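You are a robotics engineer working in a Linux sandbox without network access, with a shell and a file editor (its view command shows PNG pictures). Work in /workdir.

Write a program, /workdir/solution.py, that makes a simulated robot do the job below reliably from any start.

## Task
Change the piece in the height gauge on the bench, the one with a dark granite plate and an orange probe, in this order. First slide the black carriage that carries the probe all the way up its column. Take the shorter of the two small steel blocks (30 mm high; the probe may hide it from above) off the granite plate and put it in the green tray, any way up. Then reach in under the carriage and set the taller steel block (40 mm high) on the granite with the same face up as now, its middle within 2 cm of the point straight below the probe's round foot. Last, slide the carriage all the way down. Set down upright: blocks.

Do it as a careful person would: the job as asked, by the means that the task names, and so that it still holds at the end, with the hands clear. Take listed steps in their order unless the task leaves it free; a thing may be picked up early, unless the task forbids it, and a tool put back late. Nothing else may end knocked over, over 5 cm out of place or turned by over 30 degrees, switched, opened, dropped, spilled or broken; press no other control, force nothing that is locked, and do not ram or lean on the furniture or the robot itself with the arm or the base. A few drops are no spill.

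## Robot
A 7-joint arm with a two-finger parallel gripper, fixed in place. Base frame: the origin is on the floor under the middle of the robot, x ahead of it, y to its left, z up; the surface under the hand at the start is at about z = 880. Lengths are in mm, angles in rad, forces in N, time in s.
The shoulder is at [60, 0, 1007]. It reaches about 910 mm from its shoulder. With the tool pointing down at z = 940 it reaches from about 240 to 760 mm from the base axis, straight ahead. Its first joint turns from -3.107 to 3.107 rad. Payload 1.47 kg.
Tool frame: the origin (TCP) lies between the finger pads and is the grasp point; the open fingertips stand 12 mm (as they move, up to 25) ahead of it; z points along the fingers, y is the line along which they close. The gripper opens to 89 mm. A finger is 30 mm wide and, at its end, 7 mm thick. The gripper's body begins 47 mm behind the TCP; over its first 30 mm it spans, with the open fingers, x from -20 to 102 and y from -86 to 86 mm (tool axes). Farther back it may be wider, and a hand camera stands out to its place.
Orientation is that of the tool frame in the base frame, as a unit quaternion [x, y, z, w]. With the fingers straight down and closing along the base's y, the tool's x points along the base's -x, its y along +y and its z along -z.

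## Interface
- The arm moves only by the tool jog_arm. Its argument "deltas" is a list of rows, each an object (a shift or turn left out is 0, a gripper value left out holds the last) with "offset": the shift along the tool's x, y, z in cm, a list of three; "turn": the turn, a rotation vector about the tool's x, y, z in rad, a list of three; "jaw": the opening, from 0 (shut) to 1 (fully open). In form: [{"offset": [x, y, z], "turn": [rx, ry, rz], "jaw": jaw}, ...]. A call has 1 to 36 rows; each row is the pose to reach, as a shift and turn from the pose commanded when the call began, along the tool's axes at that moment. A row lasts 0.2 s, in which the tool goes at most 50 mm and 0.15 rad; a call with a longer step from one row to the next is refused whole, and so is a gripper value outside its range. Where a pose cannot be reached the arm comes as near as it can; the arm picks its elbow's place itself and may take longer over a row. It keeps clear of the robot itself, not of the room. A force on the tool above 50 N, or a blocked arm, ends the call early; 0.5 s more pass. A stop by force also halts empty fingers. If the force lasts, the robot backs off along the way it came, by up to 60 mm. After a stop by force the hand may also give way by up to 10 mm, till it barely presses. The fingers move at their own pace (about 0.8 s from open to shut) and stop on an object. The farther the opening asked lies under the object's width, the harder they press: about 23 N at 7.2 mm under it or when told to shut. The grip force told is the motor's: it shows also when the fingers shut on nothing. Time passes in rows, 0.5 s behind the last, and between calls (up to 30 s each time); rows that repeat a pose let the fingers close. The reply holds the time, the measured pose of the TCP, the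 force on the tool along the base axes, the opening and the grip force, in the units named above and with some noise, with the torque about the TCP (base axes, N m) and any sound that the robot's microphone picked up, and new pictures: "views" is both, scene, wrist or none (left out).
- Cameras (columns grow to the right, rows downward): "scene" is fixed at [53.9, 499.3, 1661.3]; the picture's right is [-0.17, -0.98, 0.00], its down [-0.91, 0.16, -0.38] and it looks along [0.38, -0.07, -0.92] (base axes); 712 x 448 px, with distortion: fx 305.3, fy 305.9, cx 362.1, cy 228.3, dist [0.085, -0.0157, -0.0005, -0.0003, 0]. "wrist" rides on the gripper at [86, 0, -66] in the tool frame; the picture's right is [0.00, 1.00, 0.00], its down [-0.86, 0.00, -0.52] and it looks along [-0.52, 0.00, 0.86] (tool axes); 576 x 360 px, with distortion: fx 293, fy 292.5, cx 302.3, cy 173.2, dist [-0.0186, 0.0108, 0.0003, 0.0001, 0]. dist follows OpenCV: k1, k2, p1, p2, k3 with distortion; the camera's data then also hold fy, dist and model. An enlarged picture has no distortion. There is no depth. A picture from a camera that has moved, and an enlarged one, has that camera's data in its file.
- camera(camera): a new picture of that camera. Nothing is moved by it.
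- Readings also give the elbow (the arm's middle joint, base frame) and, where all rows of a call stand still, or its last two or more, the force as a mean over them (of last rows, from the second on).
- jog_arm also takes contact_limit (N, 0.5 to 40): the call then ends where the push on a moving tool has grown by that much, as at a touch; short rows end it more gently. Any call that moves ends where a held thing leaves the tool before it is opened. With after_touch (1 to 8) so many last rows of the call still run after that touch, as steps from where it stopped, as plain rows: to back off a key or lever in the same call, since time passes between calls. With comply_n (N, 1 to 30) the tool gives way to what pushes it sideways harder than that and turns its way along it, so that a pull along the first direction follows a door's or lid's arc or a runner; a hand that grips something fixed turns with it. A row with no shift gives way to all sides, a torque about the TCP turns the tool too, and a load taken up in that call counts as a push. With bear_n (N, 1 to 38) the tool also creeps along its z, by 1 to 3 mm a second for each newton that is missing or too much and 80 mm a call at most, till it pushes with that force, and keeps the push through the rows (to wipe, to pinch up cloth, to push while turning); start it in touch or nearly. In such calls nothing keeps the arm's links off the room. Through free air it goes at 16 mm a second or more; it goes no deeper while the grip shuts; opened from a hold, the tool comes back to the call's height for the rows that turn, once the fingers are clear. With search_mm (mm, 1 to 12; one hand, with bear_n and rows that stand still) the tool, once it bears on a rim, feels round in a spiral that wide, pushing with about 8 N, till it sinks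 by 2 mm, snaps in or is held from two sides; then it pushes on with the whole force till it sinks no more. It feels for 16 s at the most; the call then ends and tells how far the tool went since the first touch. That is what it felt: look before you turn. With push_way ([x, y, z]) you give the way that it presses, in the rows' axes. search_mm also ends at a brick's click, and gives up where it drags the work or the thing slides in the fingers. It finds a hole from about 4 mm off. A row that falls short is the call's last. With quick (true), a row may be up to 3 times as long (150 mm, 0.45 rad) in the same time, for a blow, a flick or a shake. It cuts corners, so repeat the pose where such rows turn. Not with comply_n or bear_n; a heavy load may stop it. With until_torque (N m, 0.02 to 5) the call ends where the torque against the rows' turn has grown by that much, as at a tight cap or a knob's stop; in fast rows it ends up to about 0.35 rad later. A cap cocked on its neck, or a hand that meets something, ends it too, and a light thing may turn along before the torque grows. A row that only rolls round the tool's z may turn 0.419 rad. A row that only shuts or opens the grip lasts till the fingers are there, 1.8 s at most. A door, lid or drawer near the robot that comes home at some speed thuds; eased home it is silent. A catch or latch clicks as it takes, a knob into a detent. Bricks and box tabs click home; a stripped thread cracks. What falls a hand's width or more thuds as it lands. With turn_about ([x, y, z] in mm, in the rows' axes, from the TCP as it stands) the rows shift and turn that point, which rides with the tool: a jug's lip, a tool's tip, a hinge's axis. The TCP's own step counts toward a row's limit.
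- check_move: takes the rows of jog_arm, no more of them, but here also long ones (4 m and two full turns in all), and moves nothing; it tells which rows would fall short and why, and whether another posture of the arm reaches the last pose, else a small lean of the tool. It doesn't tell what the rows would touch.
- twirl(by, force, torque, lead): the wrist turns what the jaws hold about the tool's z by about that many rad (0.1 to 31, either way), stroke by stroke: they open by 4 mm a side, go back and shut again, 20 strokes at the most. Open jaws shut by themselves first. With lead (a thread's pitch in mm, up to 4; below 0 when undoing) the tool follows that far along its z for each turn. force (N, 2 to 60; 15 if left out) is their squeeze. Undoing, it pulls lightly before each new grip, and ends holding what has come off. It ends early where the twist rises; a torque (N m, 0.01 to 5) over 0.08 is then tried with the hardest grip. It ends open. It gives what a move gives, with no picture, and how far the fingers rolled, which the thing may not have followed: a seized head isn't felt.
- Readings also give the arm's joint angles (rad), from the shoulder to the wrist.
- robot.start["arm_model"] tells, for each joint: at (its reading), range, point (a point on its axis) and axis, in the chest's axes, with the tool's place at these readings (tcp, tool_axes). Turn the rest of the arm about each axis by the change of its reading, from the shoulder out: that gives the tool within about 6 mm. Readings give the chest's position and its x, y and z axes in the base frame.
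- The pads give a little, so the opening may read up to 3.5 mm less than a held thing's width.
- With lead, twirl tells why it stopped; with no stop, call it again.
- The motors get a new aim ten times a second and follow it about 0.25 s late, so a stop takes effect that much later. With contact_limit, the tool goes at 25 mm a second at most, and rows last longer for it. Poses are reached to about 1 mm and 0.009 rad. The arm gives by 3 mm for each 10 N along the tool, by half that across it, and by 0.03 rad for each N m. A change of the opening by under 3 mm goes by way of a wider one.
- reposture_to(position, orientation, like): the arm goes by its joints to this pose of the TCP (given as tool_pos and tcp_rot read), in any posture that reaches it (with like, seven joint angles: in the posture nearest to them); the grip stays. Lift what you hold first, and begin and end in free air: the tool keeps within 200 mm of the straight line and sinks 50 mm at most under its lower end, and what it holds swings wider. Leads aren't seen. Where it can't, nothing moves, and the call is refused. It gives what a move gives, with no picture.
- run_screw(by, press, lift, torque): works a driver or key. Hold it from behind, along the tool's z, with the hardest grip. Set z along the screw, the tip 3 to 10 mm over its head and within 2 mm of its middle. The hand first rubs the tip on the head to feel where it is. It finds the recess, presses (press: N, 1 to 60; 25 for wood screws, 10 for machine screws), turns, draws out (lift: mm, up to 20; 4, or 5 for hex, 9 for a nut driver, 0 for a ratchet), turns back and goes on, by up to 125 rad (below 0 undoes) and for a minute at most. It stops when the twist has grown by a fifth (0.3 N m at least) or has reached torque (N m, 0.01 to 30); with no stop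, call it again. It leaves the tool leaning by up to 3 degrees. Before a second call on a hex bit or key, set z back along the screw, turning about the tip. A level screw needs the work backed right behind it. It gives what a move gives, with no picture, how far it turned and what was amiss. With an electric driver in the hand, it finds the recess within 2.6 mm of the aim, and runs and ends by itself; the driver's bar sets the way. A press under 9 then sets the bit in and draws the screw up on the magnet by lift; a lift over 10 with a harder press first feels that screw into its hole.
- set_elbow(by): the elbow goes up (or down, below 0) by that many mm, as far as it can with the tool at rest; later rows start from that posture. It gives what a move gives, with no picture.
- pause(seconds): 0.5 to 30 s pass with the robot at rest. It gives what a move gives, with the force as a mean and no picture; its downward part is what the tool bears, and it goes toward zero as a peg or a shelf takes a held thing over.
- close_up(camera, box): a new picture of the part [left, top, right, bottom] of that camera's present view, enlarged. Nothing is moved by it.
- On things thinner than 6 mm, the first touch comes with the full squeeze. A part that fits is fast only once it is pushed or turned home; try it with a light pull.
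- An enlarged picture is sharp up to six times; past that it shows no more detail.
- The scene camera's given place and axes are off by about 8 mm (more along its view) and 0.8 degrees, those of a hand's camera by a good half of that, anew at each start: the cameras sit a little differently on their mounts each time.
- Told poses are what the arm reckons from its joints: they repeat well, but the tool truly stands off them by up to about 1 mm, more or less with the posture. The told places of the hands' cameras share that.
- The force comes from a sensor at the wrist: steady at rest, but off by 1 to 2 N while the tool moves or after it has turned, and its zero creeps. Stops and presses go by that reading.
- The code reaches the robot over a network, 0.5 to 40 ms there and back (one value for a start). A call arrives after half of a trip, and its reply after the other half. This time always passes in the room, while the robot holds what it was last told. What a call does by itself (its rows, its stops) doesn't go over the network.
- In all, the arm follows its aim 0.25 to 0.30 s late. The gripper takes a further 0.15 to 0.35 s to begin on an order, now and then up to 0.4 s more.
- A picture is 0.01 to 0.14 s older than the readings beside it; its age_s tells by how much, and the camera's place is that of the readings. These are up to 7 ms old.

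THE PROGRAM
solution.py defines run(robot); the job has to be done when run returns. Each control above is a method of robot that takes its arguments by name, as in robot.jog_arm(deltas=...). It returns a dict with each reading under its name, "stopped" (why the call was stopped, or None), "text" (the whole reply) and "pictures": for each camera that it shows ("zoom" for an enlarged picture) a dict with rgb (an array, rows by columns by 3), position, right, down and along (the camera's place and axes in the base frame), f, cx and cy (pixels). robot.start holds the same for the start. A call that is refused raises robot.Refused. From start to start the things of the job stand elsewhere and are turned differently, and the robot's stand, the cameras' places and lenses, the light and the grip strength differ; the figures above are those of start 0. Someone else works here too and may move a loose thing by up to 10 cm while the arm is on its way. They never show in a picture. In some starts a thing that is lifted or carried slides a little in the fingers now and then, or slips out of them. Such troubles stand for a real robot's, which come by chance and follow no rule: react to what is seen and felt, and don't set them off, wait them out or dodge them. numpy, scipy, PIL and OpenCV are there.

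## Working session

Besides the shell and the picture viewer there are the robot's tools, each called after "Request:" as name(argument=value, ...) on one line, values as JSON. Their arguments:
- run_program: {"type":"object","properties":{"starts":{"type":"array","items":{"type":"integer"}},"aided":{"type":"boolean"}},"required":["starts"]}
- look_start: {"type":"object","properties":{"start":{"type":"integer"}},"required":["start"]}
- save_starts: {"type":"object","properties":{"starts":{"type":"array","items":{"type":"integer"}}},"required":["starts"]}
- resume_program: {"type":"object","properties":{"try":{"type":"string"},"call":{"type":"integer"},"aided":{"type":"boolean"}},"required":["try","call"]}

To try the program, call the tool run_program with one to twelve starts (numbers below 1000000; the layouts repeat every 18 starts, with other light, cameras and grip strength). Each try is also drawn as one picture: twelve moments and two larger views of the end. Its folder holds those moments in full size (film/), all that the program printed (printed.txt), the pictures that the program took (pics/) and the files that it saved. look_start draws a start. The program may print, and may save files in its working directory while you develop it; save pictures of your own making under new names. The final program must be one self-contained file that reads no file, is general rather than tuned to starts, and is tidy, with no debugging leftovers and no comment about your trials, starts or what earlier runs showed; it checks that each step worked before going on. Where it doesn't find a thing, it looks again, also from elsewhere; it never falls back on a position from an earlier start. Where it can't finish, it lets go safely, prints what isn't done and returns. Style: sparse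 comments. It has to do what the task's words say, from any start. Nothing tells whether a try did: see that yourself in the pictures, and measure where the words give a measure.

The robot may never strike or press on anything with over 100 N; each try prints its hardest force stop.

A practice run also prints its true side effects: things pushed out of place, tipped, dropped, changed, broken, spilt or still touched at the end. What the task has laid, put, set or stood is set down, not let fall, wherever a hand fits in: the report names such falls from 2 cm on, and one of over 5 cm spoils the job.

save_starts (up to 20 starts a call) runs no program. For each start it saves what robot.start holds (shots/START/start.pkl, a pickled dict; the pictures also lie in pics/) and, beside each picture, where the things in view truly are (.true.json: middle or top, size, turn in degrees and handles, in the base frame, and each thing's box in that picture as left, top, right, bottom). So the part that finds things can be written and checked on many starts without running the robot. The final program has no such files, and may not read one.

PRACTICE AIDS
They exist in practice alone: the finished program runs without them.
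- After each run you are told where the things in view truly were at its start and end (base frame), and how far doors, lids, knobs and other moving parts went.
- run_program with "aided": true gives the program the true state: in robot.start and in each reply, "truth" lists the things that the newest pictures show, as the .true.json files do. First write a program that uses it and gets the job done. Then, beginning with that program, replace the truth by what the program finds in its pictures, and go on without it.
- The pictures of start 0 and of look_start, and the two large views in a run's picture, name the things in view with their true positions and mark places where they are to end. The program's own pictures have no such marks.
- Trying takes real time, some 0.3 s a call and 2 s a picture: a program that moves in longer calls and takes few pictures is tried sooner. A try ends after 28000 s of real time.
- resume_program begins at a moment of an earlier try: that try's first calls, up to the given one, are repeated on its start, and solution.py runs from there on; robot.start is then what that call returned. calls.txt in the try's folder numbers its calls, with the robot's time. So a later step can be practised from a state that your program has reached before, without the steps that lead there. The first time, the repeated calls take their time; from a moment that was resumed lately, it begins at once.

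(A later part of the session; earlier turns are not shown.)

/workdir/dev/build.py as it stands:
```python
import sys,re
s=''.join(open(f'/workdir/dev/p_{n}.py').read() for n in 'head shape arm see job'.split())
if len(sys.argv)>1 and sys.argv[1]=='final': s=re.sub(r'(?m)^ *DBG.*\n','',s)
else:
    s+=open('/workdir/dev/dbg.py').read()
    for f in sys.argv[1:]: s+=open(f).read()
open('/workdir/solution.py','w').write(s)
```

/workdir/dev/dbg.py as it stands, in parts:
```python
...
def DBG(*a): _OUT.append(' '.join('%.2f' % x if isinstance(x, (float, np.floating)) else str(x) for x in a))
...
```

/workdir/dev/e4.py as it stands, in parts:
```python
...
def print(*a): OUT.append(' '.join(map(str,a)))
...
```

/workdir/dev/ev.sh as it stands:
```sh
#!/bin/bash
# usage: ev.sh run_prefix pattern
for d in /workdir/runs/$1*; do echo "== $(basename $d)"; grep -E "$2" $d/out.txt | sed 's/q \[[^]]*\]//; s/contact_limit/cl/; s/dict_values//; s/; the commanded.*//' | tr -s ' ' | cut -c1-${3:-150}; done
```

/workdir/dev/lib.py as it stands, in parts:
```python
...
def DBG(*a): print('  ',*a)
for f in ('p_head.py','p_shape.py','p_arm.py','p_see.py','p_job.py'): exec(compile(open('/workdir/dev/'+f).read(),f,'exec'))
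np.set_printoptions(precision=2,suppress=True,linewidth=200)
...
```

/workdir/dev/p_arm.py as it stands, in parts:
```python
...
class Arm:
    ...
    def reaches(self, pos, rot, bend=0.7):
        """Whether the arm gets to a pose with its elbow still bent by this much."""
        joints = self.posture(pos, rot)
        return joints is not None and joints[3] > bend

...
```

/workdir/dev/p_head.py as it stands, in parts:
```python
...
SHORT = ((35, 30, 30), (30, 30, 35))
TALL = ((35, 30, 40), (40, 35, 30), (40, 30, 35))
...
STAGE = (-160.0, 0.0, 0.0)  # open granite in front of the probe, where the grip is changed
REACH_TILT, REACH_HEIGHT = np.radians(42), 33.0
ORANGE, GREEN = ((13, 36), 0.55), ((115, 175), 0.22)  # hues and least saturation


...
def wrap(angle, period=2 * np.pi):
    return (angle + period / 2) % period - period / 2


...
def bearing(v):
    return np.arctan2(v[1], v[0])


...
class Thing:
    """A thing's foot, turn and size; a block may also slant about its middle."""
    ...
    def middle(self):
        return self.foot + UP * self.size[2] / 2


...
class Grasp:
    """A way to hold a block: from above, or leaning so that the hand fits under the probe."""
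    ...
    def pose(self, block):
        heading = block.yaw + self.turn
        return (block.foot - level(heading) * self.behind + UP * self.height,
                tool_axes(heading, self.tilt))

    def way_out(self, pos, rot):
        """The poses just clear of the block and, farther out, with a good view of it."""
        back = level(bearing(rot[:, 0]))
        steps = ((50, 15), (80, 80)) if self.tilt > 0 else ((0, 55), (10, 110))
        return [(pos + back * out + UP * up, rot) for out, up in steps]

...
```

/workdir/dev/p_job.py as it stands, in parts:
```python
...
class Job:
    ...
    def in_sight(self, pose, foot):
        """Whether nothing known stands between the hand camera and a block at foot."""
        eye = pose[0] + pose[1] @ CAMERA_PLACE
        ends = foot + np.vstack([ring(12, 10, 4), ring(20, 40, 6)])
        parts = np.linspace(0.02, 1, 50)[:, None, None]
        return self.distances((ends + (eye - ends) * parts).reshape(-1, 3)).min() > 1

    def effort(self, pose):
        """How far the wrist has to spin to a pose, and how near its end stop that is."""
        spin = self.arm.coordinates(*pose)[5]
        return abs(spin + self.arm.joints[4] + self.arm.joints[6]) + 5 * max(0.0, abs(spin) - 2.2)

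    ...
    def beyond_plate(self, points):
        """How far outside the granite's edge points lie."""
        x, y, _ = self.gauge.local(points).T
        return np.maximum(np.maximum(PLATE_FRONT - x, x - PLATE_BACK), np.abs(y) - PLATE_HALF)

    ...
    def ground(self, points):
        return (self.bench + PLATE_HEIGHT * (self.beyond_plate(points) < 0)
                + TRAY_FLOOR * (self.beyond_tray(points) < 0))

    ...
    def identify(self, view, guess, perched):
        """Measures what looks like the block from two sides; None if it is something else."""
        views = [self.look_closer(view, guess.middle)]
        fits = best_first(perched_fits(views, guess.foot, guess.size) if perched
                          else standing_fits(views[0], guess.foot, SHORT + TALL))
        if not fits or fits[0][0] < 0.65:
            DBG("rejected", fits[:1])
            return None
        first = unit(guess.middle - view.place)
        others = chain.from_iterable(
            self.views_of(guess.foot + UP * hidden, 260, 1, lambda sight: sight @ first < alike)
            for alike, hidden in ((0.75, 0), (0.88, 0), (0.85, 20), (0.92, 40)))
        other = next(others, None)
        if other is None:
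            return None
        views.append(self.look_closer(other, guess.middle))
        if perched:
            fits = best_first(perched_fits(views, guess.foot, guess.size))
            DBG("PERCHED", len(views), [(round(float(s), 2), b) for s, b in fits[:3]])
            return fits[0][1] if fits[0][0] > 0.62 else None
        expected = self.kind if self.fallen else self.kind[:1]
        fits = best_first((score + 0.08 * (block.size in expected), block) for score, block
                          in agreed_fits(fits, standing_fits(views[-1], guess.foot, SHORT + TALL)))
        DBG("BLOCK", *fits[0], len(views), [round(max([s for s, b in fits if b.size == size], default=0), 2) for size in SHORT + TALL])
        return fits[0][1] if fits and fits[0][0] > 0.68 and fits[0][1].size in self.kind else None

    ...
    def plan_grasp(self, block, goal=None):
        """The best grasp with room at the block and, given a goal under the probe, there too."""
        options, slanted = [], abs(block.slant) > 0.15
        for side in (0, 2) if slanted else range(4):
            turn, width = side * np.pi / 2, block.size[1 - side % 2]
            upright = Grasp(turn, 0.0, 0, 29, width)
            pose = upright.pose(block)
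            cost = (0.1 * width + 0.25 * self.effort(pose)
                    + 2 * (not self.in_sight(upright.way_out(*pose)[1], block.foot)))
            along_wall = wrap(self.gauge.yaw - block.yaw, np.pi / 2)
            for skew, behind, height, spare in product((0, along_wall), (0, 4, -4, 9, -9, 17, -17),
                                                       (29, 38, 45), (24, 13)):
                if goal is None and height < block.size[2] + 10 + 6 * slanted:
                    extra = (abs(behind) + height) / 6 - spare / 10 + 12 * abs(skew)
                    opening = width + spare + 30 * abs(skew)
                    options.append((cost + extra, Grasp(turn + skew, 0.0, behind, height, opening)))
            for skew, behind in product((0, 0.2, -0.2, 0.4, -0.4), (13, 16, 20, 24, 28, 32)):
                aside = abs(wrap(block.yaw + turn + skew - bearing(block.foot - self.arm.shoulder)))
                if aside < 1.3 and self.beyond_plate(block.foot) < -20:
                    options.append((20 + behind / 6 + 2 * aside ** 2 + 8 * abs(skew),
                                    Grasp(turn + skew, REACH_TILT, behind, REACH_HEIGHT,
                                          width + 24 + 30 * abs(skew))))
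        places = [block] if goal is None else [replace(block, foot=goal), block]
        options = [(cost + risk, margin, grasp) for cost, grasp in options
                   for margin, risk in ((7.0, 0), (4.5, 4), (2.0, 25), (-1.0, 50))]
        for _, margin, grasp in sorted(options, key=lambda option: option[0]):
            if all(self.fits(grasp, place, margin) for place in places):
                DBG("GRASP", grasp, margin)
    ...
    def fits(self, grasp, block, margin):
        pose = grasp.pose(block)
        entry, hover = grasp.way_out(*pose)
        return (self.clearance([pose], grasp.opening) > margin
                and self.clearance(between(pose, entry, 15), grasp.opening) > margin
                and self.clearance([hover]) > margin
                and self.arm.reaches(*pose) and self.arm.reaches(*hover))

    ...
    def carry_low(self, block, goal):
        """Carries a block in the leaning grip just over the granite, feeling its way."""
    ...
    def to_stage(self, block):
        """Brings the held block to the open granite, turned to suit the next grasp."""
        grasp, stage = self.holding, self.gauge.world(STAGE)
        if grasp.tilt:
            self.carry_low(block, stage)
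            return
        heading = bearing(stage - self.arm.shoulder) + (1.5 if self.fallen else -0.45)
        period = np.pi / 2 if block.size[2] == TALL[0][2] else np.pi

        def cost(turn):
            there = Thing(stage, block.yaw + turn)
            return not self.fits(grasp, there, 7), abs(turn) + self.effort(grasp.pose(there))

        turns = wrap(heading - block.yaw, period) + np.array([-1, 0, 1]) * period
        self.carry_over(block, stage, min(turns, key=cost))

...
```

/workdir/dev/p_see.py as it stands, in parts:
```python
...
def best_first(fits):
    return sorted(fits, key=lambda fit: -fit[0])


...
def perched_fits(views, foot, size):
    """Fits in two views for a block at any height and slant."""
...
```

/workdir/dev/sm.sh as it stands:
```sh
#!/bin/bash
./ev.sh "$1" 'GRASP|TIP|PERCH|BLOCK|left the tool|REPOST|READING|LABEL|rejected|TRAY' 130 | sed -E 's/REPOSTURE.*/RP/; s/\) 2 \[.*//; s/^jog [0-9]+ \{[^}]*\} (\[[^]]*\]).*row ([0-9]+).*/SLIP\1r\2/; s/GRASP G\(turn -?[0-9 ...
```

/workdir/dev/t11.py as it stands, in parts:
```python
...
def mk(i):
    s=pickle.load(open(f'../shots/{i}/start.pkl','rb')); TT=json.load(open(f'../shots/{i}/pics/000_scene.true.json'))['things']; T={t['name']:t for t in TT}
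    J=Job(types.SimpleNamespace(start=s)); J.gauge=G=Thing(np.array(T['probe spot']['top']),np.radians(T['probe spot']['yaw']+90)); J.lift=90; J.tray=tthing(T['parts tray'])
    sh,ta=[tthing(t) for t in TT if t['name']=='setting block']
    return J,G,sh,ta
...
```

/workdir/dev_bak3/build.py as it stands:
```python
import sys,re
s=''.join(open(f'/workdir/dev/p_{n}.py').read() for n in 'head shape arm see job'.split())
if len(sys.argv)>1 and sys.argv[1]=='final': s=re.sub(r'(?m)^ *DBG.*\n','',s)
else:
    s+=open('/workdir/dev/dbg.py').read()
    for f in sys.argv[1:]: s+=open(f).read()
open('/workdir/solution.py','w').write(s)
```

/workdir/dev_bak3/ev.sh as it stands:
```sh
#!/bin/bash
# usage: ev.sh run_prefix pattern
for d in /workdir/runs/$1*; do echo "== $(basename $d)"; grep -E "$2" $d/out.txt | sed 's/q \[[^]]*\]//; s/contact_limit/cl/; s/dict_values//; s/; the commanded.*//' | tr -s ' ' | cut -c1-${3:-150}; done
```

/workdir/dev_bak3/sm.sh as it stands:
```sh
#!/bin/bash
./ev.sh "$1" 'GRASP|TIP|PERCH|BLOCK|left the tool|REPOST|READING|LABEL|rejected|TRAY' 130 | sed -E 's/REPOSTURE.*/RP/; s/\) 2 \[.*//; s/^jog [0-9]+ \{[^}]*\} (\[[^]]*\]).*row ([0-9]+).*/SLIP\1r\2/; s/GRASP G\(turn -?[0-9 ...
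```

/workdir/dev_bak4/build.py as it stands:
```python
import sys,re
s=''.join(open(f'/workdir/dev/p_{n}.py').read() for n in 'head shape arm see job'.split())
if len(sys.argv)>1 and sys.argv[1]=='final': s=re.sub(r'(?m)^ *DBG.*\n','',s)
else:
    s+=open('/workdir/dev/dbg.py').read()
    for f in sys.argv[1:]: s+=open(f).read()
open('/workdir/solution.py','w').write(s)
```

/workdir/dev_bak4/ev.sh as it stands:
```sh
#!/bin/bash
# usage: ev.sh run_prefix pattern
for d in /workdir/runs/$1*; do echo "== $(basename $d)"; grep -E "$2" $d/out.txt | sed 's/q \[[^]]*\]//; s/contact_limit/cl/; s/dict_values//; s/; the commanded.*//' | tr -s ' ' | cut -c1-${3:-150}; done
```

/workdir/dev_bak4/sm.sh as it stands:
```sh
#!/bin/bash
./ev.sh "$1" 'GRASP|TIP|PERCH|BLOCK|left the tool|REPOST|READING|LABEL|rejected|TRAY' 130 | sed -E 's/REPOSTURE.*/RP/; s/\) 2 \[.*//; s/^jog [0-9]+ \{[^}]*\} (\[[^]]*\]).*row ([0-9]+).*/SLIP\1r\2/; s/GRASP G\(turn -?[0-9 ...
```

```bash
cd /workdir/dev; python3 - <<'EOF'
s=open('p_job.py').read()
s=s.replace('''            pose = upright.pose(block)
            cost = (0.1 * width + 0.25 * self.effort(pose)
                    + 2 * (not self.in_sight(upright.way_out(*pose)[1], block.foot)))
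''','''            pose = upright.pose(block)
            _, hover = upright.way_out(*pose)
            tilt = 0.0 if self.arm.reaches(*pose) and self.arm.reaches(*hover) else FAR_TILT
            cost = (0.1 * width + 0.25 * self.effort(pose) + 20 * tilt
                    + 2 * (not self.in_sight(hover, block.foot)))
''')
s=s.replace('''                    opening = width + spare + 30 * abs(skew)
                    options.append((cost + extra, Grasp(turn + skew, 0.0, behind, height, opening)))
''','''                    grasp = Grasp(turn + skew, tilt, behind, height, width + spare + 30 * abs(skew))
                    options.append((cost + extra, grasp))
''')
s=s.replace('''        if grasp.tilt:
            self.carry_low(block, stage)''','''        if grasp.tilt and self.beyond_plate(block.foot) < 0:
            self.carry_low(block, stage)''')
s=s.replace('''            fits = best_first(perched_fits(views, guess.foot, guess.size))
            DBG("PERCHED", len(views), [(round(float(s), 2), b) for s, b in fits[:3]])
            return fits[0][1] if fits[0][0] > 0.62 else None
''','''            score, block = best_first(perched_fits(views, guess.foot, guess.size))[0]
            DBG("PERCHED", score, block)
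            sunk = block.middle[2] < self.ground(block.middle) + 8
            return block if score > 0.62 and not sunk else None
''')
open('p_job.py','w').write(s)
s=open('p_head.py').read()
s=s.replace('''REACH_TILT, REACH_HEIGHT = np.radians(42), 33.0
''','''REACH_TILT, REACH_HEIGHT = np.radians(42), 33.0
FAR_TILT = np.radians(26)  # for a block that upright fingers do not reach
''')
open('p_head.py','w').write(s)
EOF
cat > t26.py <<'EOF'
from t11 import *
J,G,sh,ta=mk(7); a=J.arm; J.places={SHORT:J.tray.foot,TALL:ta.foot}
for r in (660,690,720,750,780,810,840):
    row=[]
    for yaw in (0,0.4,0.8,1.2):
        t=time.time(); g=J.plan_grasp(Thing(np.array([60,-r,880.]),yaw,TALL[1]))
        row.append('%s %.1fs'%('None' if g is None else '%d/%d/%d'%(np.degrees(g.turn),np.degrees(g.tilt),g.behind),time.time()-t))
    print(r,row)
for i in range(18):
    if i in (4,16): continue
    J,G,sh,ta=mk(i); J.places={SHORT:sh.foot,TALL:ta.foot}; J.kind=SHORT; t=time.time(); g=J.plan_grasp(sh); J.kind=TALL; h=J.plan_grasp(ta)
    print(i,np.degrees(g.tilt).round(),g.behind,np.degrees(h.tilt),h.behind,round(time.time()-t,1),end=' | ')
EOF
python3 t26.py; python3 build.py
```

```text
660 ['0/0/0 0.0s', '180/0/0 0.0s', '270/0/0 0.0s', '270/0/0 0.0s']
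690 ['270/26/0 0.4s', '180/26/0 0.1s', '270/26/0 0.1s', '270/26/0 0.1s']
720 ['270/26/0 0.4s', '180/26/0 0.1s', '270/26/0 0.1s', '270/26/0 0.1s']
750 ['270/26/0 0.4s', '270/26/0 0.2s', '270/26/0 0.1s', '180/26/0 0.3s']
780 ['270/26/0 0.4s', '270/26/0 0.2s', '269/26/4 0.3s', '180/26/0 0.3s']
810 ['270/26/0 0.4s', '270/26/9 0.7s', 'None 21.4s', '180/26/9 1.0s']
840 ['None 21.9s', 'None 21.7s', 'None 21.5s', 'None 22.1s']
0 42.0 28 0.0 0 1.0 | 1 42.0 13 0.0 0 0.6 | 2 42.0 13 0.0 0 0.6 | 3 42.0 13 0.0 0 0.6 | 5 42.0 13 0.0 0 0.6 | 6 26.0 17 0.0 0 0.2 | 7 42.0 28 0.0 0 0.8 | 8 42.0 13 0.0 0 0.6 | 9 42.0 13 0.0 0 0.6 | 10 42.0 24 0.0 17 1.5 | 11 42.0 13 0.0 0 0.7 | 12 26.0 17 0.0 0 0.2 | 13 26.0 17 0.0 0 0.2 | 14 42.0 13 0.0 0 0.7 | 15 42.0 13 0.0 0 0.6 | 17 42.0 24 0.0 0 0.6 | 
```

Request:
resume_program(try="023_start5407", call=255)

```text
refused: call: 1 to 254 in that try
```

```bash
cd /workdir/dev; python3 - <<'EOF'
s=open('p_job.py').read()
s=s.replace('''        options, slanted = [], abs(block.slant) > 0.15
''','''        options, slanted = [], abs(block.slant) > 0.15
        on_plate, outward = self.beyond_plate(block.foot) < -20, block.foot - self.arm.shoulder
''')
s=s.replace('''            tilt = 0.0 if self.arm.reaches(*pose) and self.arm.reaches(*hover) else FAR_TILT
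''','''            near = on_plate or (self.arm.reaches(*pose) and self.arm.reaches(*hover))
            tilt = 0.0 if near else FAR_TILT
''')
s=s.replace('''                aside = abs(wrap(block.yaw + turn + skew - bearing(block.foot - self.arm.shoulder)))
                if aside < 1.3 and self.beyond_plate(block.foot) < -20:
''','''                aside = abs(wrap(block.yaw + turn + skew - bearing(outward)))
                if aside < 1.3 and on_plate:
''')
s=s.replace("if grasp.tilt and self.beyond_plate(block.foot) < 0:","if grasp.tilt == REACH_TILT:")
open('p_job.py','w').write(s)
EOF
python3 build.py
```

```text
(no output)
```

Request:
resume_program(try="023_start5407", call=254)

```text
start 5407: the program ran to its end; ended at 793 s after 299 calls; force stops 0; side effects: none; picture: runs/024_start5407/film.png
truly, at the start (base frame, mm): probe carriage middle [526.0, -664.0, 1107.0], slid to 40.0 (shut 0.0, open 90.0); setting block middle [485.0, -641.0, 945.0], turned -62.0 degrees; parts tray middle [318.0, -247.0, 905.0], turned -135.0 degrees; setting block middle [125.0, -595.0, 900.0], turned -28.0 degrees; probe spot top [481.0, -622.0, 930.0], turned -135.0 degrees
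truly, at the end (base frame, mm): probe carriage middle [526.0, -664.0, 1057.0], slid to 90.0 (shut 0.0, open 90.0); setting block middle [320.0, -252.0, 899.0], turned -85.0 degrees; parts tray middle [318.0, -247.0, 905.0], turned -135.0 degrees; setting block middle [481.0, -622.0, 950.0], turned -63.0 degrees; probe spot top [481.0, -622.0, 930.0], turned -135.0 degrees; probe plunger middle [481.0, -622.0, 992.0], slid to 40.0 (shut 0.0, open 60.0); calibration pallet middle [639.0, -321.0, 953.0], turned -135.0 degrees; parts brush middle [743.0, -714.0, 897.0], turned -47.0 degrees; rubber stamp middle [311.0, -834.0, 919.0], turned -135.0 degrees
truly, parts that move: probe carriage slides from 0 (shut) to 90 (open) mm: 40 at the start, -0 to 90 on the way, 90 at the end; probe plunger slides from 0 (shut) to 60 (open) mm: -0 at the start, -0 to 40 on the way, 40 at the end; right swing clamp of pallet twenty-three turns from 0 (shut) to 95 (open) degrees: 0 at the start, 0 to 0 on the way, 0 at the end; zero button slides from 0 (shut) to 3 (open) mm: -0 at the start, -0 to -0 on the way, -0 at the end; spray bottle trigger turns from 0 (shut) to 20 (open) degrees: -0 at the start, -0 to -0 on the way, -0 at the end
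Done: short block in the tray, tall block under the probe, carriage down.
```

Request:
run_program(starts=[7202,7201,7214,7200,7205,7208,7209,7207])

```text
start 7202: the program ran to its end; ended at 277 s after 180 calls; force stops 0; side effects: none; picture: runs/025_start7202/film.png
truly, at the start (base frame, mm): probe carriage middle [596.0, -523.0, 1107.0], slid to 40.0 (shut 0.0, open 90.0); setting block middle [552.0, -481.0, 945.0], turned -135.0 degrees; parts tray middle [342.0, -147.0, 905.0], turned -47.0 degrees; setting block middle [149.0, -267.0, 900.0], turned -60.0 degrees; probe spot top [552.0, -481.0, 930.0], turned -135.0 degrees
truly, at the end (base frame, mm): probe carriage middle [596.0, -523.0, 1057.0], slid to 90.0 (shut 0.0, open 90.0); setting block middle [341.0, -143.0, 899.0], turned -135.0 degrees; parts tray middle [342.0, -147.0, 905.0], turned -47.0 degrees; setting block middle [551.0, -480.0, 950.0], turned -70.0 degrees; probe spot top [552.0, -481.0, 930.0], turned -135.0 degrees; probe plunger middle [552.0, -481.0, 992.0], slid to 40.0 (shut 0.0, open 60.0); calibration pallet middle [710.0, -179.0, 953.0], turned -135.0 degrees; parts brush middle [813.0, -573.0, 897.0], turned -47.0 degrees; rubber stamp middle [382.0, -693.0, 919.0], turned -135.0 degrees
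truly, parts that move: probe carriage slides from 0 (shut) to 90 (open) mm: 40 at the start, -0 to 90 on the way, 90 at the end; probe plunger slides from 0 (shut) to 60 (open) mm: -0 at the start, -0 to 40 on the way, 40 at the end; right swing clamp of pallet twenty-three turns from 0 (shut) to 95 (open) degrees: 0 at the start, 0 to 0 on the way, 0 at the end; zero button slides from 0 (shut) to 3 (open) mm: -0 at the start, -0 to -0 on the way, -0 at the end; spray bottle trigger turns from 0 (shut) to 20 (open) degrees: -0 at the start, -0 to -0 on the way, -0 at the end
Could not put the short block in the tray: a move ended early (the arm fell short of a pose)
Done: short block in the tray, tall block under the probe, carriage down.

start 7201: the program ran to its end; ended at 263 s after 173 calls; force stops 0; side effects: none; picture: runs/025_start7201/film.png
truly, at the start (base frame, mm): probe carriage middle [522.0, 596.0, 1107.0], slid to 40.0 (shut 0.0, open 90.0); setting block middle [481.0, 552.0, 945.0], turned -45.0 degrees; parts tray middle [181.0, 335.0, 905.0], turned -135.0 degrees; setting block middle [317.0, 52.0, 900.0], turned 5.0 degrees; probe spot top [481.0, 552.0, 930.0], turned -45.0 degrees
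truly, at the end (base frame, mm): probe carriage middle [522.0, 596.0, 1057.0], slid to 90.0 (shut 0.0, open 90.0); setting block middle [184.0, 338.0, 899.0], turned -45.0 degrees; parts tray middle [181.0, 335.0, 905.0], turned -135.0 degrees; setting block middle [480.0, 551.0, 950.0], turned 29.0 degrees; probe spot top [481.0, 552.0, 930.0], turned -45.0 degrees; probe plunger middle [481.0, 552.0, 992.0], slid to 40.0 (shut 0.0, open 60.0); right swing clamp of pallet twenty-three middle [420.0, 841.0, 1134.0], turned to 0.0 degrees (shut 0.0, open 95.0); calibration pallet middle [179.0, 710.0, 953.0], turned -45.0 degrees; zero button middle [715.0, 553.0, 985.0], slid to -0.0 (shut 0.0, open 3.0); parts brush middle [572.0, 813.0, 897.0], turned 43.0 degrees; fixture pallet middle [407.0, 938.0, 1065.0], turned -45.0 degrees; cast housing middle [426.0, 957.0, 1102.0], turned -27.0 degrees; rubber stamp middle [693.0, 382.0, 919.0], turned -45.0 degrees
truly, parts that move: probe carriage slides from 0 (shut) to 90 (open) mm: 40 at the start, -0 to 90 on the way, 90 at the end; probe plunger slides from 0 (shut) to 60 (open) mm: -0 at the start, -0 to 40 on the way, 40 at the end; right swing clamp of pallet twenty-three turns from 0 (shut) to 95 (open) degrees: 0 at the start, 0 to 0 on the way, 0 at the end; zero button slides from 0 (shut) to 3 (open) mm: -0 at the start, -0 to -0 on the way, -0 at the end; spray bottle trigger turns from 0 (shut) to 20 (open) degrees: -0 at the start, -0 to -0 on the way, -0 at the end; left swing clamp of pallet twenty-three turns from 0 (shut) to 95 (open) degrees: 0 at the start, 0 to 0 on the way, 0 at the end
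Done: short block in the tray, tall block under the probe, carriage down.

start 7214: the program ran to its end; ended at 246 s after 163 calls; force stops 0; side effects: none; picture: runs/025_start7214/film.png
truly, at the start (base frame, mm): probe carriage middle [523.0, 596.0, 1107.0], slid to 40.0 (shut 0.0, open 90.0); setting block middle [481.0, 552.0, 945.0], turned -45.0 degrees; parts tray middle [117.0, 342.0, 905.0], turned -44.0 degrees; setting block middle [342.0, 245.0, 900.0], turned 108.0 degrees; probe spot top [481.0, 552.0, 930.0], turned -45.0 degrees; route card middle [562.0, 202.0, 880.0], turned -42.0 degrees
truly, at the end (base frame, mm): probe carriage middle [523.0, 596.0, 1057.0], slid to 90.0 (shut 0.0, open 90.0); setting block middle [114.0, 338.0, 899.0], turned -45.0 degrees; parts tray middle [117.0, 342.0, 905.0], turned -44.0 degrees; setting block middle [479.0, 552.0, 950.0], turned 119.0 degrees; probe spot top [481.0, 552.0, 930.0], turned -45.0 degrees; probe plunger middle [481.0, 552.0, 992.0], slid to 40.0 (shut 0.0, open 60.0); right swing clamp of pallet twenty-three middle [420.0, 841.0, 1134.0], turned to 0.0 degrees (shut 0.0, open 95.0); calibration pallet middle [179.0, 710.0, 953.0], turned -45.0 degrees; zero button middle [715.0, 553.0, 985.0], slid to -0.0 (shut 0.0, open 3.0); parts brush middle [573.0, 813.0, 897.0], turned 43.0 degrees; fixture pallet middle [408.0, 938.0, 1065.0], turned -45.0 degrees; cast housing middle [426.0, 957.0, 1102.0], turned -27.0 degrees; rubber stamp middle [693.0, 382.0, 919.0], turned -45.0 degrees
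truly, parts that move: probe carriage slides from 0 (shut) to 90 (open) mm: 40 at the start, -0 to 90 on the way, 90 at the end; probe plunger slides from 0 (shut) to 60 (open) mm: -0 at the start, -0 to 40 on the way, 40 at the end; zero button slides from 0 (shut) to 3 (open) mm: -0 at the start, -0 to -0 on the way, -0 at the end; spray bottle trigger turns from 0 (shut) to 20 (open) degrees: -0 at the start, -0 to -0 on the way, -0 at the end; left swing clamp of pallet twenty-three turns from 0 (shut) to 95 (open) degrees: 0 at the start, 0 to 0 on the way, 0 at the end; right swing clamp of pallet twenty-three turns from 0 (shut) to 95 (open) degrees: 0 at the start, 0 to 0 on the way, 0 at the end
Done: short block in the tray, tall block under the probe, carriage down.

start 7200: the program ran to its end; ended at 250 s after 164 calls; force stops 0; side effects: none; picture: runs/025_start7200/film.png
truly, at the start (base frame, mm): probe carriage middle [593.0, 596.0, 1107.0], slid to 40.0 (shut 0.0, open 90.0); setting block middle [570.0, 554.0, 945.0], turned 32.0 degrees; parts tray middle [177.0, 389.0, 905.0], turned -45.0 degrees; setting block middle [373.0, 270.0, 900.0], turned 147.0 degrees; probe spot top [552.0, 552.0, 930.0], turned -45.0 degrees
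truly, at the end (base frame, mm): probe carriage middle [593.0, 596.0, 1057.0], slid to 90.0 (shut 0.0, open 90.0); setting block middle [180.0, 391.0, 899.0], turned 32.0 degrees; parts tray middle [177.0, 389.0, 905.0], turned -45.0 degrees; setting block middle [551.0, 549.0, 950.0], turned 113.0 degrees; probe spot top [552.0, 552.0, 930.0], turned -45.0 degrees; probe plunger middle [552.0, 552.0, 992.0], slid to 40.0 (shut 0.0, open 60.0); calibration pallet middle [250.0, 710.0, 953.0], turned -45.0 degrees; zero button middle [786.0, 553.0, 985.0], slid to -0.0 (shut 0.0, open 3.0); parts brush middle [643.0, 813.0, 897.0], turned 43.0 degrees; fixture pallet middle [478.0, 938.0, 1065.0], turned -45.0 degrees; rubber stamp middle [764.0, 382.0, 919.0], turned -45.0 degrees
truly, parts that move: probe carriage slides from 0 (shut) to 90 (open) mm: 40 at the start, -0 to 90 on the way, 90 at the end; probe plunger slides from 0 (shut) to 60 (open) mm: -0 at the start, -0 to 40 on the way, 40 at the end; zero button slides from 0 (shut) to 3 (open) mm: -0 at the start, -0 to -0 on the way, -0 at the end; spray bottle trigger turns from 0 (shut) to 20 (open) degrees: -0 at the start, -0 to -0 on the way, -0 at the end; right swing clamp of pallet twenty-three turns from 0 (shut) to 95 (open) degrees: 0 at the start, 0 to 0 on the way, 0 at the end
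Done: short block in the tray, tall block under the probe, carriage down.

start 7205: the program ran to its end; ended at 253 s after 166 calls; force stops 0; side effects: none; picture: runs/025_start7205/film.png
truly, at the start (base frame, mm): probe carriage middle [593.0, 596.0, 1107.0], slid to 40.0 (shut 0.0, open 90.0); setting block middle [532.0, 549.0, 945.0], turned 72.0 degrees; parts tray middle [177.0, 389.0, 905.0], turned -45.0 degrees; setting block middle [423.0, 129.0, 900.0], turned -46.0 degrees; probe spot top [552.0, 552.0, 930.0], turned -45.0 degrees
truly, at the end (base frame, mm): probe carriage middle [593.0, 596.0, 1057.0], slid to 90.0 (shut 0.0, open 90.0); setting block middle [181.0, 389.0, 899.0], turned 73.0 degrees; parts tray middle [177.0, 389.0, 905.0], turned -45.0 degrees; setting block middle [552.0, 549.0, 950.0], turned -67.0 degrees; probe spot top [552.0, 552.0, 930.0], turned -45.0 degrees; probe plunger middle [552.0, 552.0, 992.0], slid to 40.0 (shut 0.0, open 60.0); calibration pallet middle [250.0, 710.0, 953.0], turned -45.0 degrees; zero button middle [786.0, 553.0, 985.0], slid to -0.0 (shut 0.0, open 3.0); parts brush middle [643.0, 813.0, 897.0], turned 43.0 degrees; fixture pallet middle [478.0, 938.0, 1065.0], turned -45.0 degrees; rubber stamp middle [764.0, 382.0, 919.0], turned -45.0 degrees; cast housing middle [497.0, 957.0, 1102.0], turned -27.0 degrees
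truly, parts that move: probe carriage slides from 0 (shut) to 90 (open) mm: 40 at the start, -0 to 90 on the way, 90 at the end; probe plunger slides from 0 (shut) to 60 (open) mm: -0 at the start, -0 to 40 on the way, 40 at the end; zero button slides from 0 (shut) to 3 (open) mm: -0 at the start, -0 to -0 on the way, -0 at the end; spray bottle trigger turns from 0 (shut) to 20 (open) degrees: -0 at the start, -0 to -0 on the way, -0 at the end; right swing clamp of pallet twenty-three turns from 0 (shut) to 95 (open) degrees: 0 at the start, 0 to 0 on the way, 0 at the end
Done: short block in the tray, tall block under the probe, carriage down.

start 7208: the program ran to its end; ended at 252 s after 164 calls; force stops 0; side effects: none; picture: runs/025_start7208/film.png
truly, at the start (base frame, mm): probe carriage middle [522.0, 596.0, 1107.0], slid to 40.0 (shut 0.0, open 90.0); setting block middle [481.0, 552.0, 945.0], turned -45.0 degrees; parts tray middle [106.0, 389.0, 905.0], turned -45.0 degrees; setting block middle [434.0, 150.0, 900.0], turned 45.0 degrees; probe spot top [481.0, 552.0, 930.0], turned -45.0 degrees; route card middle [562.0, 202.0, 880.0], turned -42.0 degrees
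truly, at the end (base frame, mm): probe carriage middle [522.0, 596.0, 1057.0], slid to 90.0 (shut 0.0, open 90.0); setting block middle [112.0, 390.0, 899.0], turned -45.0 degrees; parts tray middle [106.0, 389.0, 905.0], turned -45.0 degrees; setting block middle [480.0, 551.0, 950.0], turned 30.0 degrees; probe spot top [481.0, 552.0, 930.0], turned -45.0 degrees; probe plunger middle [481.0, 552.0, 992.0], slid to 40.0 (shut 0.0, open 60.0); right swing clamp of pallet twenty-three middle [420.0, 841.0, 1134.0], turned to 0.0 degrees (shut 0.0, open 95.0); calibration pallet middle [179.0, 710.0, 953.0], turned -45.0 degrees; zero button middle [715.0, 553.0, 985.0], slid to -0.0 (shut 0.0, open 3.0); parts brush middle [572.0, 813.0, 897.0], turned 43.0 degrees; fixture pallet middle [407.0, 938.0, 1065.0], turned -45.0 degrees; cast housing middle [426.0, 957.0, 1102.0], turned -27.0 degrees; rubber stamp middle [693.0, 382.0, 919.0], turned -45.0 degrees
truly, parts that move: probe carriage slides from 0 (shut) to 90 (open) mm: 40 at the start, -0 to 90 on the way, 90 at the end; probe plunger slides from 0 (shut) to 60 (open) mm: -0 at the start, -0 to 40 on the way, 40 at the end; right swing clamp of pallet twenty-three turns from 0 (shut) to 95 (open) degrees: 0 at the start, 0 to 0 on the way, 0 at the end; zero button slides from 0 (shut) to 3 (open) mm: -0 at the start, -0 to -0 on the way, -0 at the end; spray bottle trigger turns from 0 (shut) to 20 (open) degrees: -0 at the start, -0 to -0 on the way, -0 at the end
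Done: short block in the tray, tall block under the probe, carriage down.

start 7209: the program ran to its end; ended at 343 s after 240 calls; force stops 0; side effects: none; picture: runs/025_start7209/film.png
truly, at the start (base frame, mm): probe carriage middle [664.0, 526.0, 1107.0], slid to 40.0 (shut 0.0, open 90.0); setting block middle [622.0, 481.0, 945.0], turned -45.0 degrees; parts tray middle [247.0, 318.0, 905.0], turned -45.0 degrees; setting block middle [527.0, 188.0, 900.0], turned -170.0 degrees; probe spot top [622.0, 481.0, 930.0], turned -45.0 degrees
truly, at the end (base frame, mm): probe carriage middle [664.0, 526.0, 1057.0], slid to 90.0 (shut 0.0, open 90.0); setting block middle [244.0, 316.0, 899.0], turned -53.0 degrees; parts tray middle [247.0, 318.0, 905.0], turned -45.0 degrees; setting block middle [621.0, 481.0, 950.0], turned -145.0 degrees; probe spot top [622.0, 481.0, 930.0], turned -45.0 degrees; probe plunger middle [622.0, 481.0, 992.0], slid to 40.0 (shut 0.0, open 60.0); calibration pallet middle [320.0, 639.0, 953.0], turned -45.0 degrees; zero button middle [856.0, 482.0, 985.0], slid to -0.0 (shut 0.0, open 3.0); parts brush middle [714.0, 743.0, 897.0], turned 43.0 degrees; rubber stamp middle [834.0, 311.0, 919.0], turned -45.0 degrees
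truly, parts that move: probe carriage slides from 0 (shut) to 90 (open) mm: 40 at the start, -0 to 90 on the way, 90 at the end; probe plunger slides from 0 (shut) to 60 (open) mm: -0 at the start, -0 to 40 on the way, 40 at the end; zero button slides from 0 (shut) to 3 (open) mm: -0 at the start, -0 to -0 on the way, -0 at the end; right swing clamp of pallet twenty-three turns from 0 (shut) to 95 (open) degrees: 0 at the start, 0 to 0 on the way, 0 at the end; spray bottle trigger turns from 0 (shut) to 20 (open) degrees: -0 at the start, -0 to -0 on the way, -0 at the end
Done: short block in the tray, tall block under the probe, carriage down.

start 7207: the program ran to its end; ended at 263 s after 166 calls; force stops 0; side effects: none; picture: runs/025_start7207/film.png
truly, at the start (base frame, mm): probe carriage middle [526.0, -664.0, 1107.0], slid to 40.0 (shut 0.0, open 90.0); setting block middle [485.0, -641.0, 945.0], turned -62.0 degrees; parts tray middle [318.0, -247.0, 905.0], turned -135.0 degrees; setting block middle [125.0, -595.0, 900.0], turned -28.0 degrees; probe spot top [481.0, -622.0, 930.0], turned -135.0 degrees
truly, at the end (base frame, mm): probe carriage middle [526.0, -664.0, 1057.0], slid to 90.0 (shut 0.0, open 90.0); setting block middle [319.0, -242.0, 899.0], turned -62.0 degrees; parts tray middle [318.0, -247.0, 905.0], turned -135.0 degrees; setting block middle [481.0, -622.0, 950.0], turned 5.0 degrees; probe spot top [481.0, -622.0, 930.0], turned -135.0 degrees; probe plunger middle [481.0, -622.0, 992.0], slid to 40.0 (shut 0.0, open 60.0); right swing clamp of pallet twenty-three middle [771.0, -561.0, 1134.0], turned to 0.0 degrees (shut 0.0, open 95.0); calibration pallet middle [639.0, -321.0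, 953.0], turned -135.0 degrees; zero button middle [482.0, -857.0, 985.0], slid to -0.0 (shut 0.0, open 3.0); parts brush middle [743.0, -714.0, 897.0], turned -47.0 degrees; fixture pallet middle [867.0, -549.0, 1065.0], turned -135.0 degrees; cast housing middle [886.0, -568.0, 1102.0], turned -117.0 degrees; rubber stamp middle [311.0, -834.0, 919.0], turned -135.0 degrees
truly, parts that move: probe carriage slides from 0 (shut) to 90 (open) mm: 40 at the start, -0 to 90 on the way, 90 at the end; probe plunger slides from 0 (shut) to 60 (open) mm: -0 at the start, -0 to 40 on the way, 40 at the end; right swing clamp of pallet twenty-three turns from 0 (shut) to 95 (open) degrees: 0 at the start, 0 to 0 on the way, 0 at the end; zero button slides from 0 (shut) to 3 (open) mm: -0 at the start, -0 to -0 on the way, -0 at the end; left swing clamp of pallet twenty-three turns from 0 (shut) to 95 (open) degrees: 0 at the start, 0 to 0 on the way, 0 at the end; spray bottle trigger turns from 0 (shut) to 20 (open) degrees: -0 at the start, -0 to -0 on the way, -0 at the end
Done: short block in the tray, tall block under the probe, carriage down.
```

```bash
cd /workdir/dev; awk '/STEP put the short/{p=1} p' ../runs/025_start7202/out.txt | grep -v "^pic\|jog 1 {}" | cut -c1-200 | sed -E 's/ F \[[^]]*\]//' | head -42; for s in 7201 7214 7208 7209 7207; do echo $s; awk '/tilt 42/{c++} c==1' ../runs/025_start$s/out.txt | grep -E "^jog|REPOST" | grep -v "jog 1 {}" | head -8 | sed -E 's/ err.* q / /; s/ F .*//' | cut -c1-130; done; grep -h REPOST ../runs/02[35]*/out.txt | sed -E 's/.* dt/dt/' | sort | uniq -c | awk '{printf "%s/%s ", $3,$5}'
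```

```text
STEP put the short block in the tray
travel (0, 0, 0) 18
jog 7 {} [ 571.1 -400.7 1087. ] err [ 0.18  0.19 -0.53] 0.00 q [-0.82  0.45  0.31  1.2  -0.34  1.3  -1.31] 88.90 None
candidate 0.74 T(550.6 -479.7 930.2 48d 35x30x30)
travel (30, 80, 40) 18
jog 28 {} [ 424.1 -427.7 1155.7] err [-0.18  0.18 -0.53] 0.00 q [-0.92  0.13 -0.    1.42  0.15  1.36  1.08] 88.90 None
jog 7 {} [ 472.1 -501.5 1089.7] err [-0.2  -0.03  2.17] 0.00 q [-0.99  0.43  0.07  1.2   0.16  1.28  1.4 ] 88.90 None
BLOCK 0.93 T(550.9 -479.6 930.2 45d 35x30x30) 2 [0.93, 0.59, 0.24, 0.33, 0.55]
GRASP G(turn 270 tilt 42 b13 h33 o59) 7.00
travel (0, 60, 20) 18
jog 27 {} [ 440.2 -405.8 1081.4] err [-0.55  0.16 -0.22] 0.01 q [-0.91 -0.12  0.07  2.05  0.13  0.68 -1.32] 88.90 None
jog 20 {} [ 485.6 -414.1 1043.6] err [ 0.48 -0.24  0.45] 0.01 q [-0.67 -0.03 -0.11  2.19 -0.05  0.25 -3.08] 88.90 None
CONFIRM 0.45 0.93 [0.03 0.7  0.  ] 0.67
grip 59 58.70 [ 485.3 -413.6 1043.4] [-0.1  0.1  0.3]
jog 4 {} [ 486.3 -414.1 1041.2] err [-19.89  20.92  63.05] 0.01 q [-0.67 -0.02 -0.11  2.19 -0.05  0.24 -3.08] 58.70 None
grip 89.00 88.90 [ 486.3 -414.1 1041.3] [-0.2  0.   0.6]
STEP put the short block in the tray
candidate 0.74 T(551.5 -479.3 930.2 47d 35x30x30)
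travel (0, 0, 0) 18
jog 10 {} [ 549.6 -390.1 1083.2] err [ 0.21 -0.69  0.94] 0.01 q [-0.53  0.33 -0.1   1.37 -0.16  1.21 -1.92] 88.90 None
BLOCK 0.94 T(551.0 -479.1 930.2 45d 35x30x30) 2 [0.94, 0.27, 0.49, 0.7, 0.17]
GRASP G(turn 270 tilt 42 b13 h33 o59) 7.00
travel (0, 0, 0) 18
jog 10 {} [ 485.1 -413.3 1042.7] err [ 0.05  0.21 -0.45] 0.01 q [-0.66 -0.03 -0.11  2.19 -0.06  0.25 -3.08] 88.90 None
CONFIRM 0.45 0.92 [ 0.03 -0.03  0.  ] 0.00
grip 59 58.70 [ 484.8 -413.2 1043.1] [-0.1 -0.1  0.9]
jog 4 {} [ 505.  -435.1  977.9] err [-1.32 -0.41 -0.25] 0.01 q [-0.82  0.16  0.04  2.16 -0.11  0.09 -3.03] 58.70 None
CONFIRM 0.25 0.78 [ 1.97 -1.75 -1.65] 0.00
jog 14 {'contact_limit': 6} [ 542.  -470.2  962.5] err [ 0.24 -0.24 -0.65] 0.01 q [-1.01  0.34  0.22  1.96 -0.38  0.13 -2.82] 58.70 None
grip 0 35.30 [ 541.9 -470.2  962.4] [ 0.1 -0.1  0.1]
jog 35 {'contact_limit': 12} [ 428.8 -356.4  966.3] err [0.12 0.93 0.15] 0.01 q [-0.89 -0.16  0.12  2.57 -0.04 -0.01 -3.08] 34.90 None
jog 8 {'contact_limit': 5} [ 429.2 -356.1  962.5] err [0.4  0.3  6.35] 0.01 q [-0.71 -0.14 -0.1   2.57 -0.29 -0.01 -2.88] 34.90 stopped in row 7: the force on the tool changed by as
grip 59 58.30 [ 429.2 -356.1  962.5] [-0.3 -0.2  0.2]
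jog 8 {} [ 372.9 -298.9 1042.2] err [ 0.4   0.77 -0.3 ] 0.01 q [-0.54 -0.62 -0.24  2.68 -0.41  0.36 -2.81] 58.30 None
grip 89.00 88.60 [ 373.  -298.9 1042.5] [-0.2  0.   0.5]
candidate 0.82 T(438.0 -363.9 930.2 45d 35x30x30)
travel (0, 0, 0) 18
jog 11 {} [ 438.5 -306.6 1099.3] err [-0.04 -0.7   0.8 ] 0.01 q [-0.5  -0.05 -0.17  1.74 -0.02  1.35 -1.99] 88.60 None
BLOCK 0.91 T(438.2 -364.7 930.2 45d 35x30x30) 2 [0.91, 0.4, 0.53, 0.69, 0.31]
GRASP G(turn 180 tilt 0 b0 h29 o54) 7.00
travel (0, 0, 0) 18
jog 5 {} [ 444.7 -358.  1069.4] err [-0.51 -0.46  0.25] 0.01 q [-0.55  0.17 -0.23  1.55  0.04  1.43 -1.55] 88.60 None
7201
jog 27 {} [ 413.9  437.1 1079.3] [ 1.02 -0.1  -0.13  2.04 -0.02  0.67 -1.19]
jog 19 {} [ 415.9  485.4 1042.4] [ 1.24  0.   -0.3   2.14 -0.35  0.29 -2.69]
jog 4 {} [436.  507.  977.6] [ 1.2   0.19 -0.29  2.11 -0.35  0.13 -2.67]
jog 14 {'contact_limit': 6} [471.2 542.5 961.4] [ 1.12  0.36 -0.22  1.93 -0.21  0.13 -2.79]
jog 36 {'contact_limit': 12} [358.9 428.7 964.5] [ 1.32 -0.12 -0.44  2.45 -0.98  0.13 -2.13]
jog 8 {'contact_limit': 5} [359.  429.1 961.4] [ 1.32 -0.11 -0.43  2.44 -1.    0.12 -2.11]
jog 8 {} [ 302.   371.5 1041.4] [ 1.41 -0.58 -0.37  2.6  -0.83  0.49 -2.29]
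jog 10 {} [ 311.8  430.4 1097.5] [ 1.53 -0.02 -0.48  1.71 -0.01  1.34 -2.  ]
7214
jog 27 {} [ 414.6  438.9 1080. ] [ 1.07 -0.09 -0.17  2.02 -0.02  0.68 -1.18]
jog 19 {} [ 414.6  486.1 1041.5] [ 1.16  0.   -0.23  2.14 -0.36  0.29 -2.68]
jog 4 {} [436.3 508.4 978.2] [ 1.14  0.19 -0.23  2.1  -0.39  0.13 -2.63]
jog 14 {'contact_limit': 6} [471.5 543.4 962.1] [ 1.08  0.36 -0.18  1.92 -0.26  0.14 -2.75]
jog 36 {'contact_limit': 12} [356.5 429.9 965. ] [ 1.26 -0.12 -0.37  2.45 -0.97  0.12 -2.13]
jog 8 {'contact_limit': 5} [356.4 429.9 964.2] [ 1.26 -0.12 -0.37  2.45 -0.97  0.12 -2.12]
jog 8 {} [ 299.9  372.5 1044. ] [ 1.37 -0.58 -0.33  2.6  -0.78  0.48 -2.31]
jog 10 {} [ 307.3  432.9 1097.5] [ 1.49 -0.02 -0.43  1.71 -0.02  1.34 -2.  ]
7208
jog 27 {} [ 415.2  438.9 1080.7] [ 0.95 -0.09 -0.06  2.02 -0.01  0.68 -1.19]
jog 19 {} [ 414.7  487.5 1043.4] [ 1.15  0.01 -0.21  2.13 -0.36  0.3  -2.67]
jog 4 {} [436.6 508.5 978.4] [ 1.12  0.19 -0.21  2.1  -0.41  0.13 -2.62]
jog 14 {'contact_limit': 6} [471.5 542.7 963.9] [ 1.03  0.36 -0.13  1.92 -0.32  0.15 -2.7 ]
jog 36 {'contact_limit': 12} [358.8 429.7 966.1] [ 1.17 -0.12 -0.29  2.45 -0.93  0.12 -2.15]
jog 8 {'contact_limit': 5} [358.6 429.7 963.5] [ 1.16 -0.11 -0.28  2.45 -0.95  0.11 -2.14]
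jog 8 {} [ 301.7  373.4 1043.4] [ 1.31 -0.56 -0.28  2.6  -0.74  0.46 -2.34]
jog 10 {} [ 309.1  429.3 1099.3] [ 1.41 -0.03 -0.36  1.72 -0.02  1.35 -2.  ]
7209
jog 17 {} [ 558.4  415.6 1043.1] [ 1.15  0.17 -0.47  1.96  0.39  0.33  2.75]
REPOSTURE [ 1.15  0.17 -0.47  1.96  0.39  0.33  2.75] [0.69 0.15 0.   1.97 0.2  0.3  2.88] [ 0.02  0.   -0.02 -0.    0.    0.01 -0
jog 4 {} [578.4 436.6 977.7] [0.7  0.32 0.02 1.93 0.27 0.17 2.82]
jog 4 {} [ 557.7  415.6 1042.6] [ 0.73  0.15 -0.03  1.97  0.21  0.3   2.87]
jog 26 {} [ 529.2  474.9 1101.8] [ 0.62  0.22  0.2   1.63 -0.07  0.69  0.33]
jog 13 {} [ 543.4  536.  1090.4] [ 0.59  0.48  0.35  1.28 -0.27  0.86 -0.85]
7207
jog 26 {} [ 404.7 -553.8 1080.1] [-0.95  0.16 -0.08  1.79  0.13  0.56 -1.8 ]
jog 14 {} [ 434.4 -546.4 1042.9] [-0.94  0.19 -0.03  1.91 -0.23  0.32 -2.84]
jog 4 {} [ 449.1 -573.2  978.2] [-0.94  0.37 -0.05  1.86 -0.27  0.19 -2.8 ]
jog 14 {'contact_limit': 6} [ 472.3 -617.3  962.7] [-0.97  0.55 -0.02  1.63 -0.24  0.24 -2.83]
jog 36 {'contact_limit': 12} [ 358.9 -488.2  966.4] [-0.98  0.03 -0.09  2.35 -0.35  0.03 -2.78]
jog 2 {'contact_limit': 12} [ 354.9 -485.3  966.3] [-0.98  0.02 -0.09  2.37 -0.35  0.02 -2.79]
jog 9 {'contact_limit': 5} [ 355.1 -485.7  966.2] [-0.98  0.02 -0.09  2.37 -0.35  0.02 -2.78]
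jog 8 {} [ 317.3 -414.5 1046. ] [-0.87 -0.4  -0.15  2.53 -0.32  0.28 -2.83]
refused/-0.96 1.20/0.41 1.20/0.42 1.30/0.41 1.30/0.46 1.30/0.47 1.30/0.48 1.30/0.51 1.40/0.45 1.40/0.47 1.40/0.49 1.40/0.51 1.40/0.55 1.40/0.59 1.40/0.60 1.40/0.66 1.50/0.46 1.50/0.63 1.50/0.67 1.50/0.71 1.50/0.73 1.60/0.64 1.60/0.66 1.60/0.68 1.60/0.70 1.60/0.71 1.70/0.77 1.70/0.79 1.70/0.84 2.00/1.08 2.20/0.62 2.50/1.63 3.70/2.24 
```

```bash
cd /workdir/dev; grep -H "tilt 42" ../runs/0*/out.txt | grep -vE "turn (0|90|180|270) " | sed -E 's/.*runs\///' | cut -c1-100; ./sm.sh 025 | grep -E "7209"; grep -h "REPOST" ../runs/02[35]*/out.txt | grep -E "refused|dt 2.20"
```

```text
010_start7/out.txt:GRASP G(turn 191 tilt 42 b13 h33 o60) 7.00
015_start2001/out.txt:GRASP G(turn 247 tilt 42 b32 h33 o71) 4.50
023_start5403/out.txt:GRASP G(turn 281 tilt 42 b13 h33 o65) 7.00
025_start7209/out.txt:GRASP G(turn 247 tilt 42 b28 h33 o71) 7.00
== 025_start7209|TRAY 0.68 252 320 879 45d|B0.89 528 188 879 9d T|B0.90 622 481 929 135d S|g42 b13|RP|B0.92 616 548 929 135d S|g42 b28|B0.94 512 370 929 127d S|g0 b0|SLIP[452 370 992.8]r8|TRAY 0.56 243 317 879 45d|B0.99 511 371 929 127d S|g0 b0|B0.94 244 316 883 127d S|RP|B0.98 528 188 879 11d T|g0 b0|SLIP[527 196 988.7]r8|B0.97 526 189 879 10d T|g0 b0|B1.00 511 368 929 35d T|LABEL 0.45 0.20 0.15|LABEL 0.45 0.81 0.44|g42 b13|B0.93 623 481 929 35d T|READING 39.50|
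REPOSTURE [-1.3  -0.52 -0.4   1.85 -0.28  1.42  0.23] [-1.93 -0.45 -0.    1.86 -0.    1.39  0.  ] [ 0.07 -0.   -0.04  0.   -0.03 -0.    0.02] dt 2.20 dq 0.62 None
REPOSTURE refused [-0.44 -0.96 -0.5   2.22 -0.84  1.17  0.62] [-1.43 -0.76 -0.    2.28 -0.    0.86  0.  ]
```

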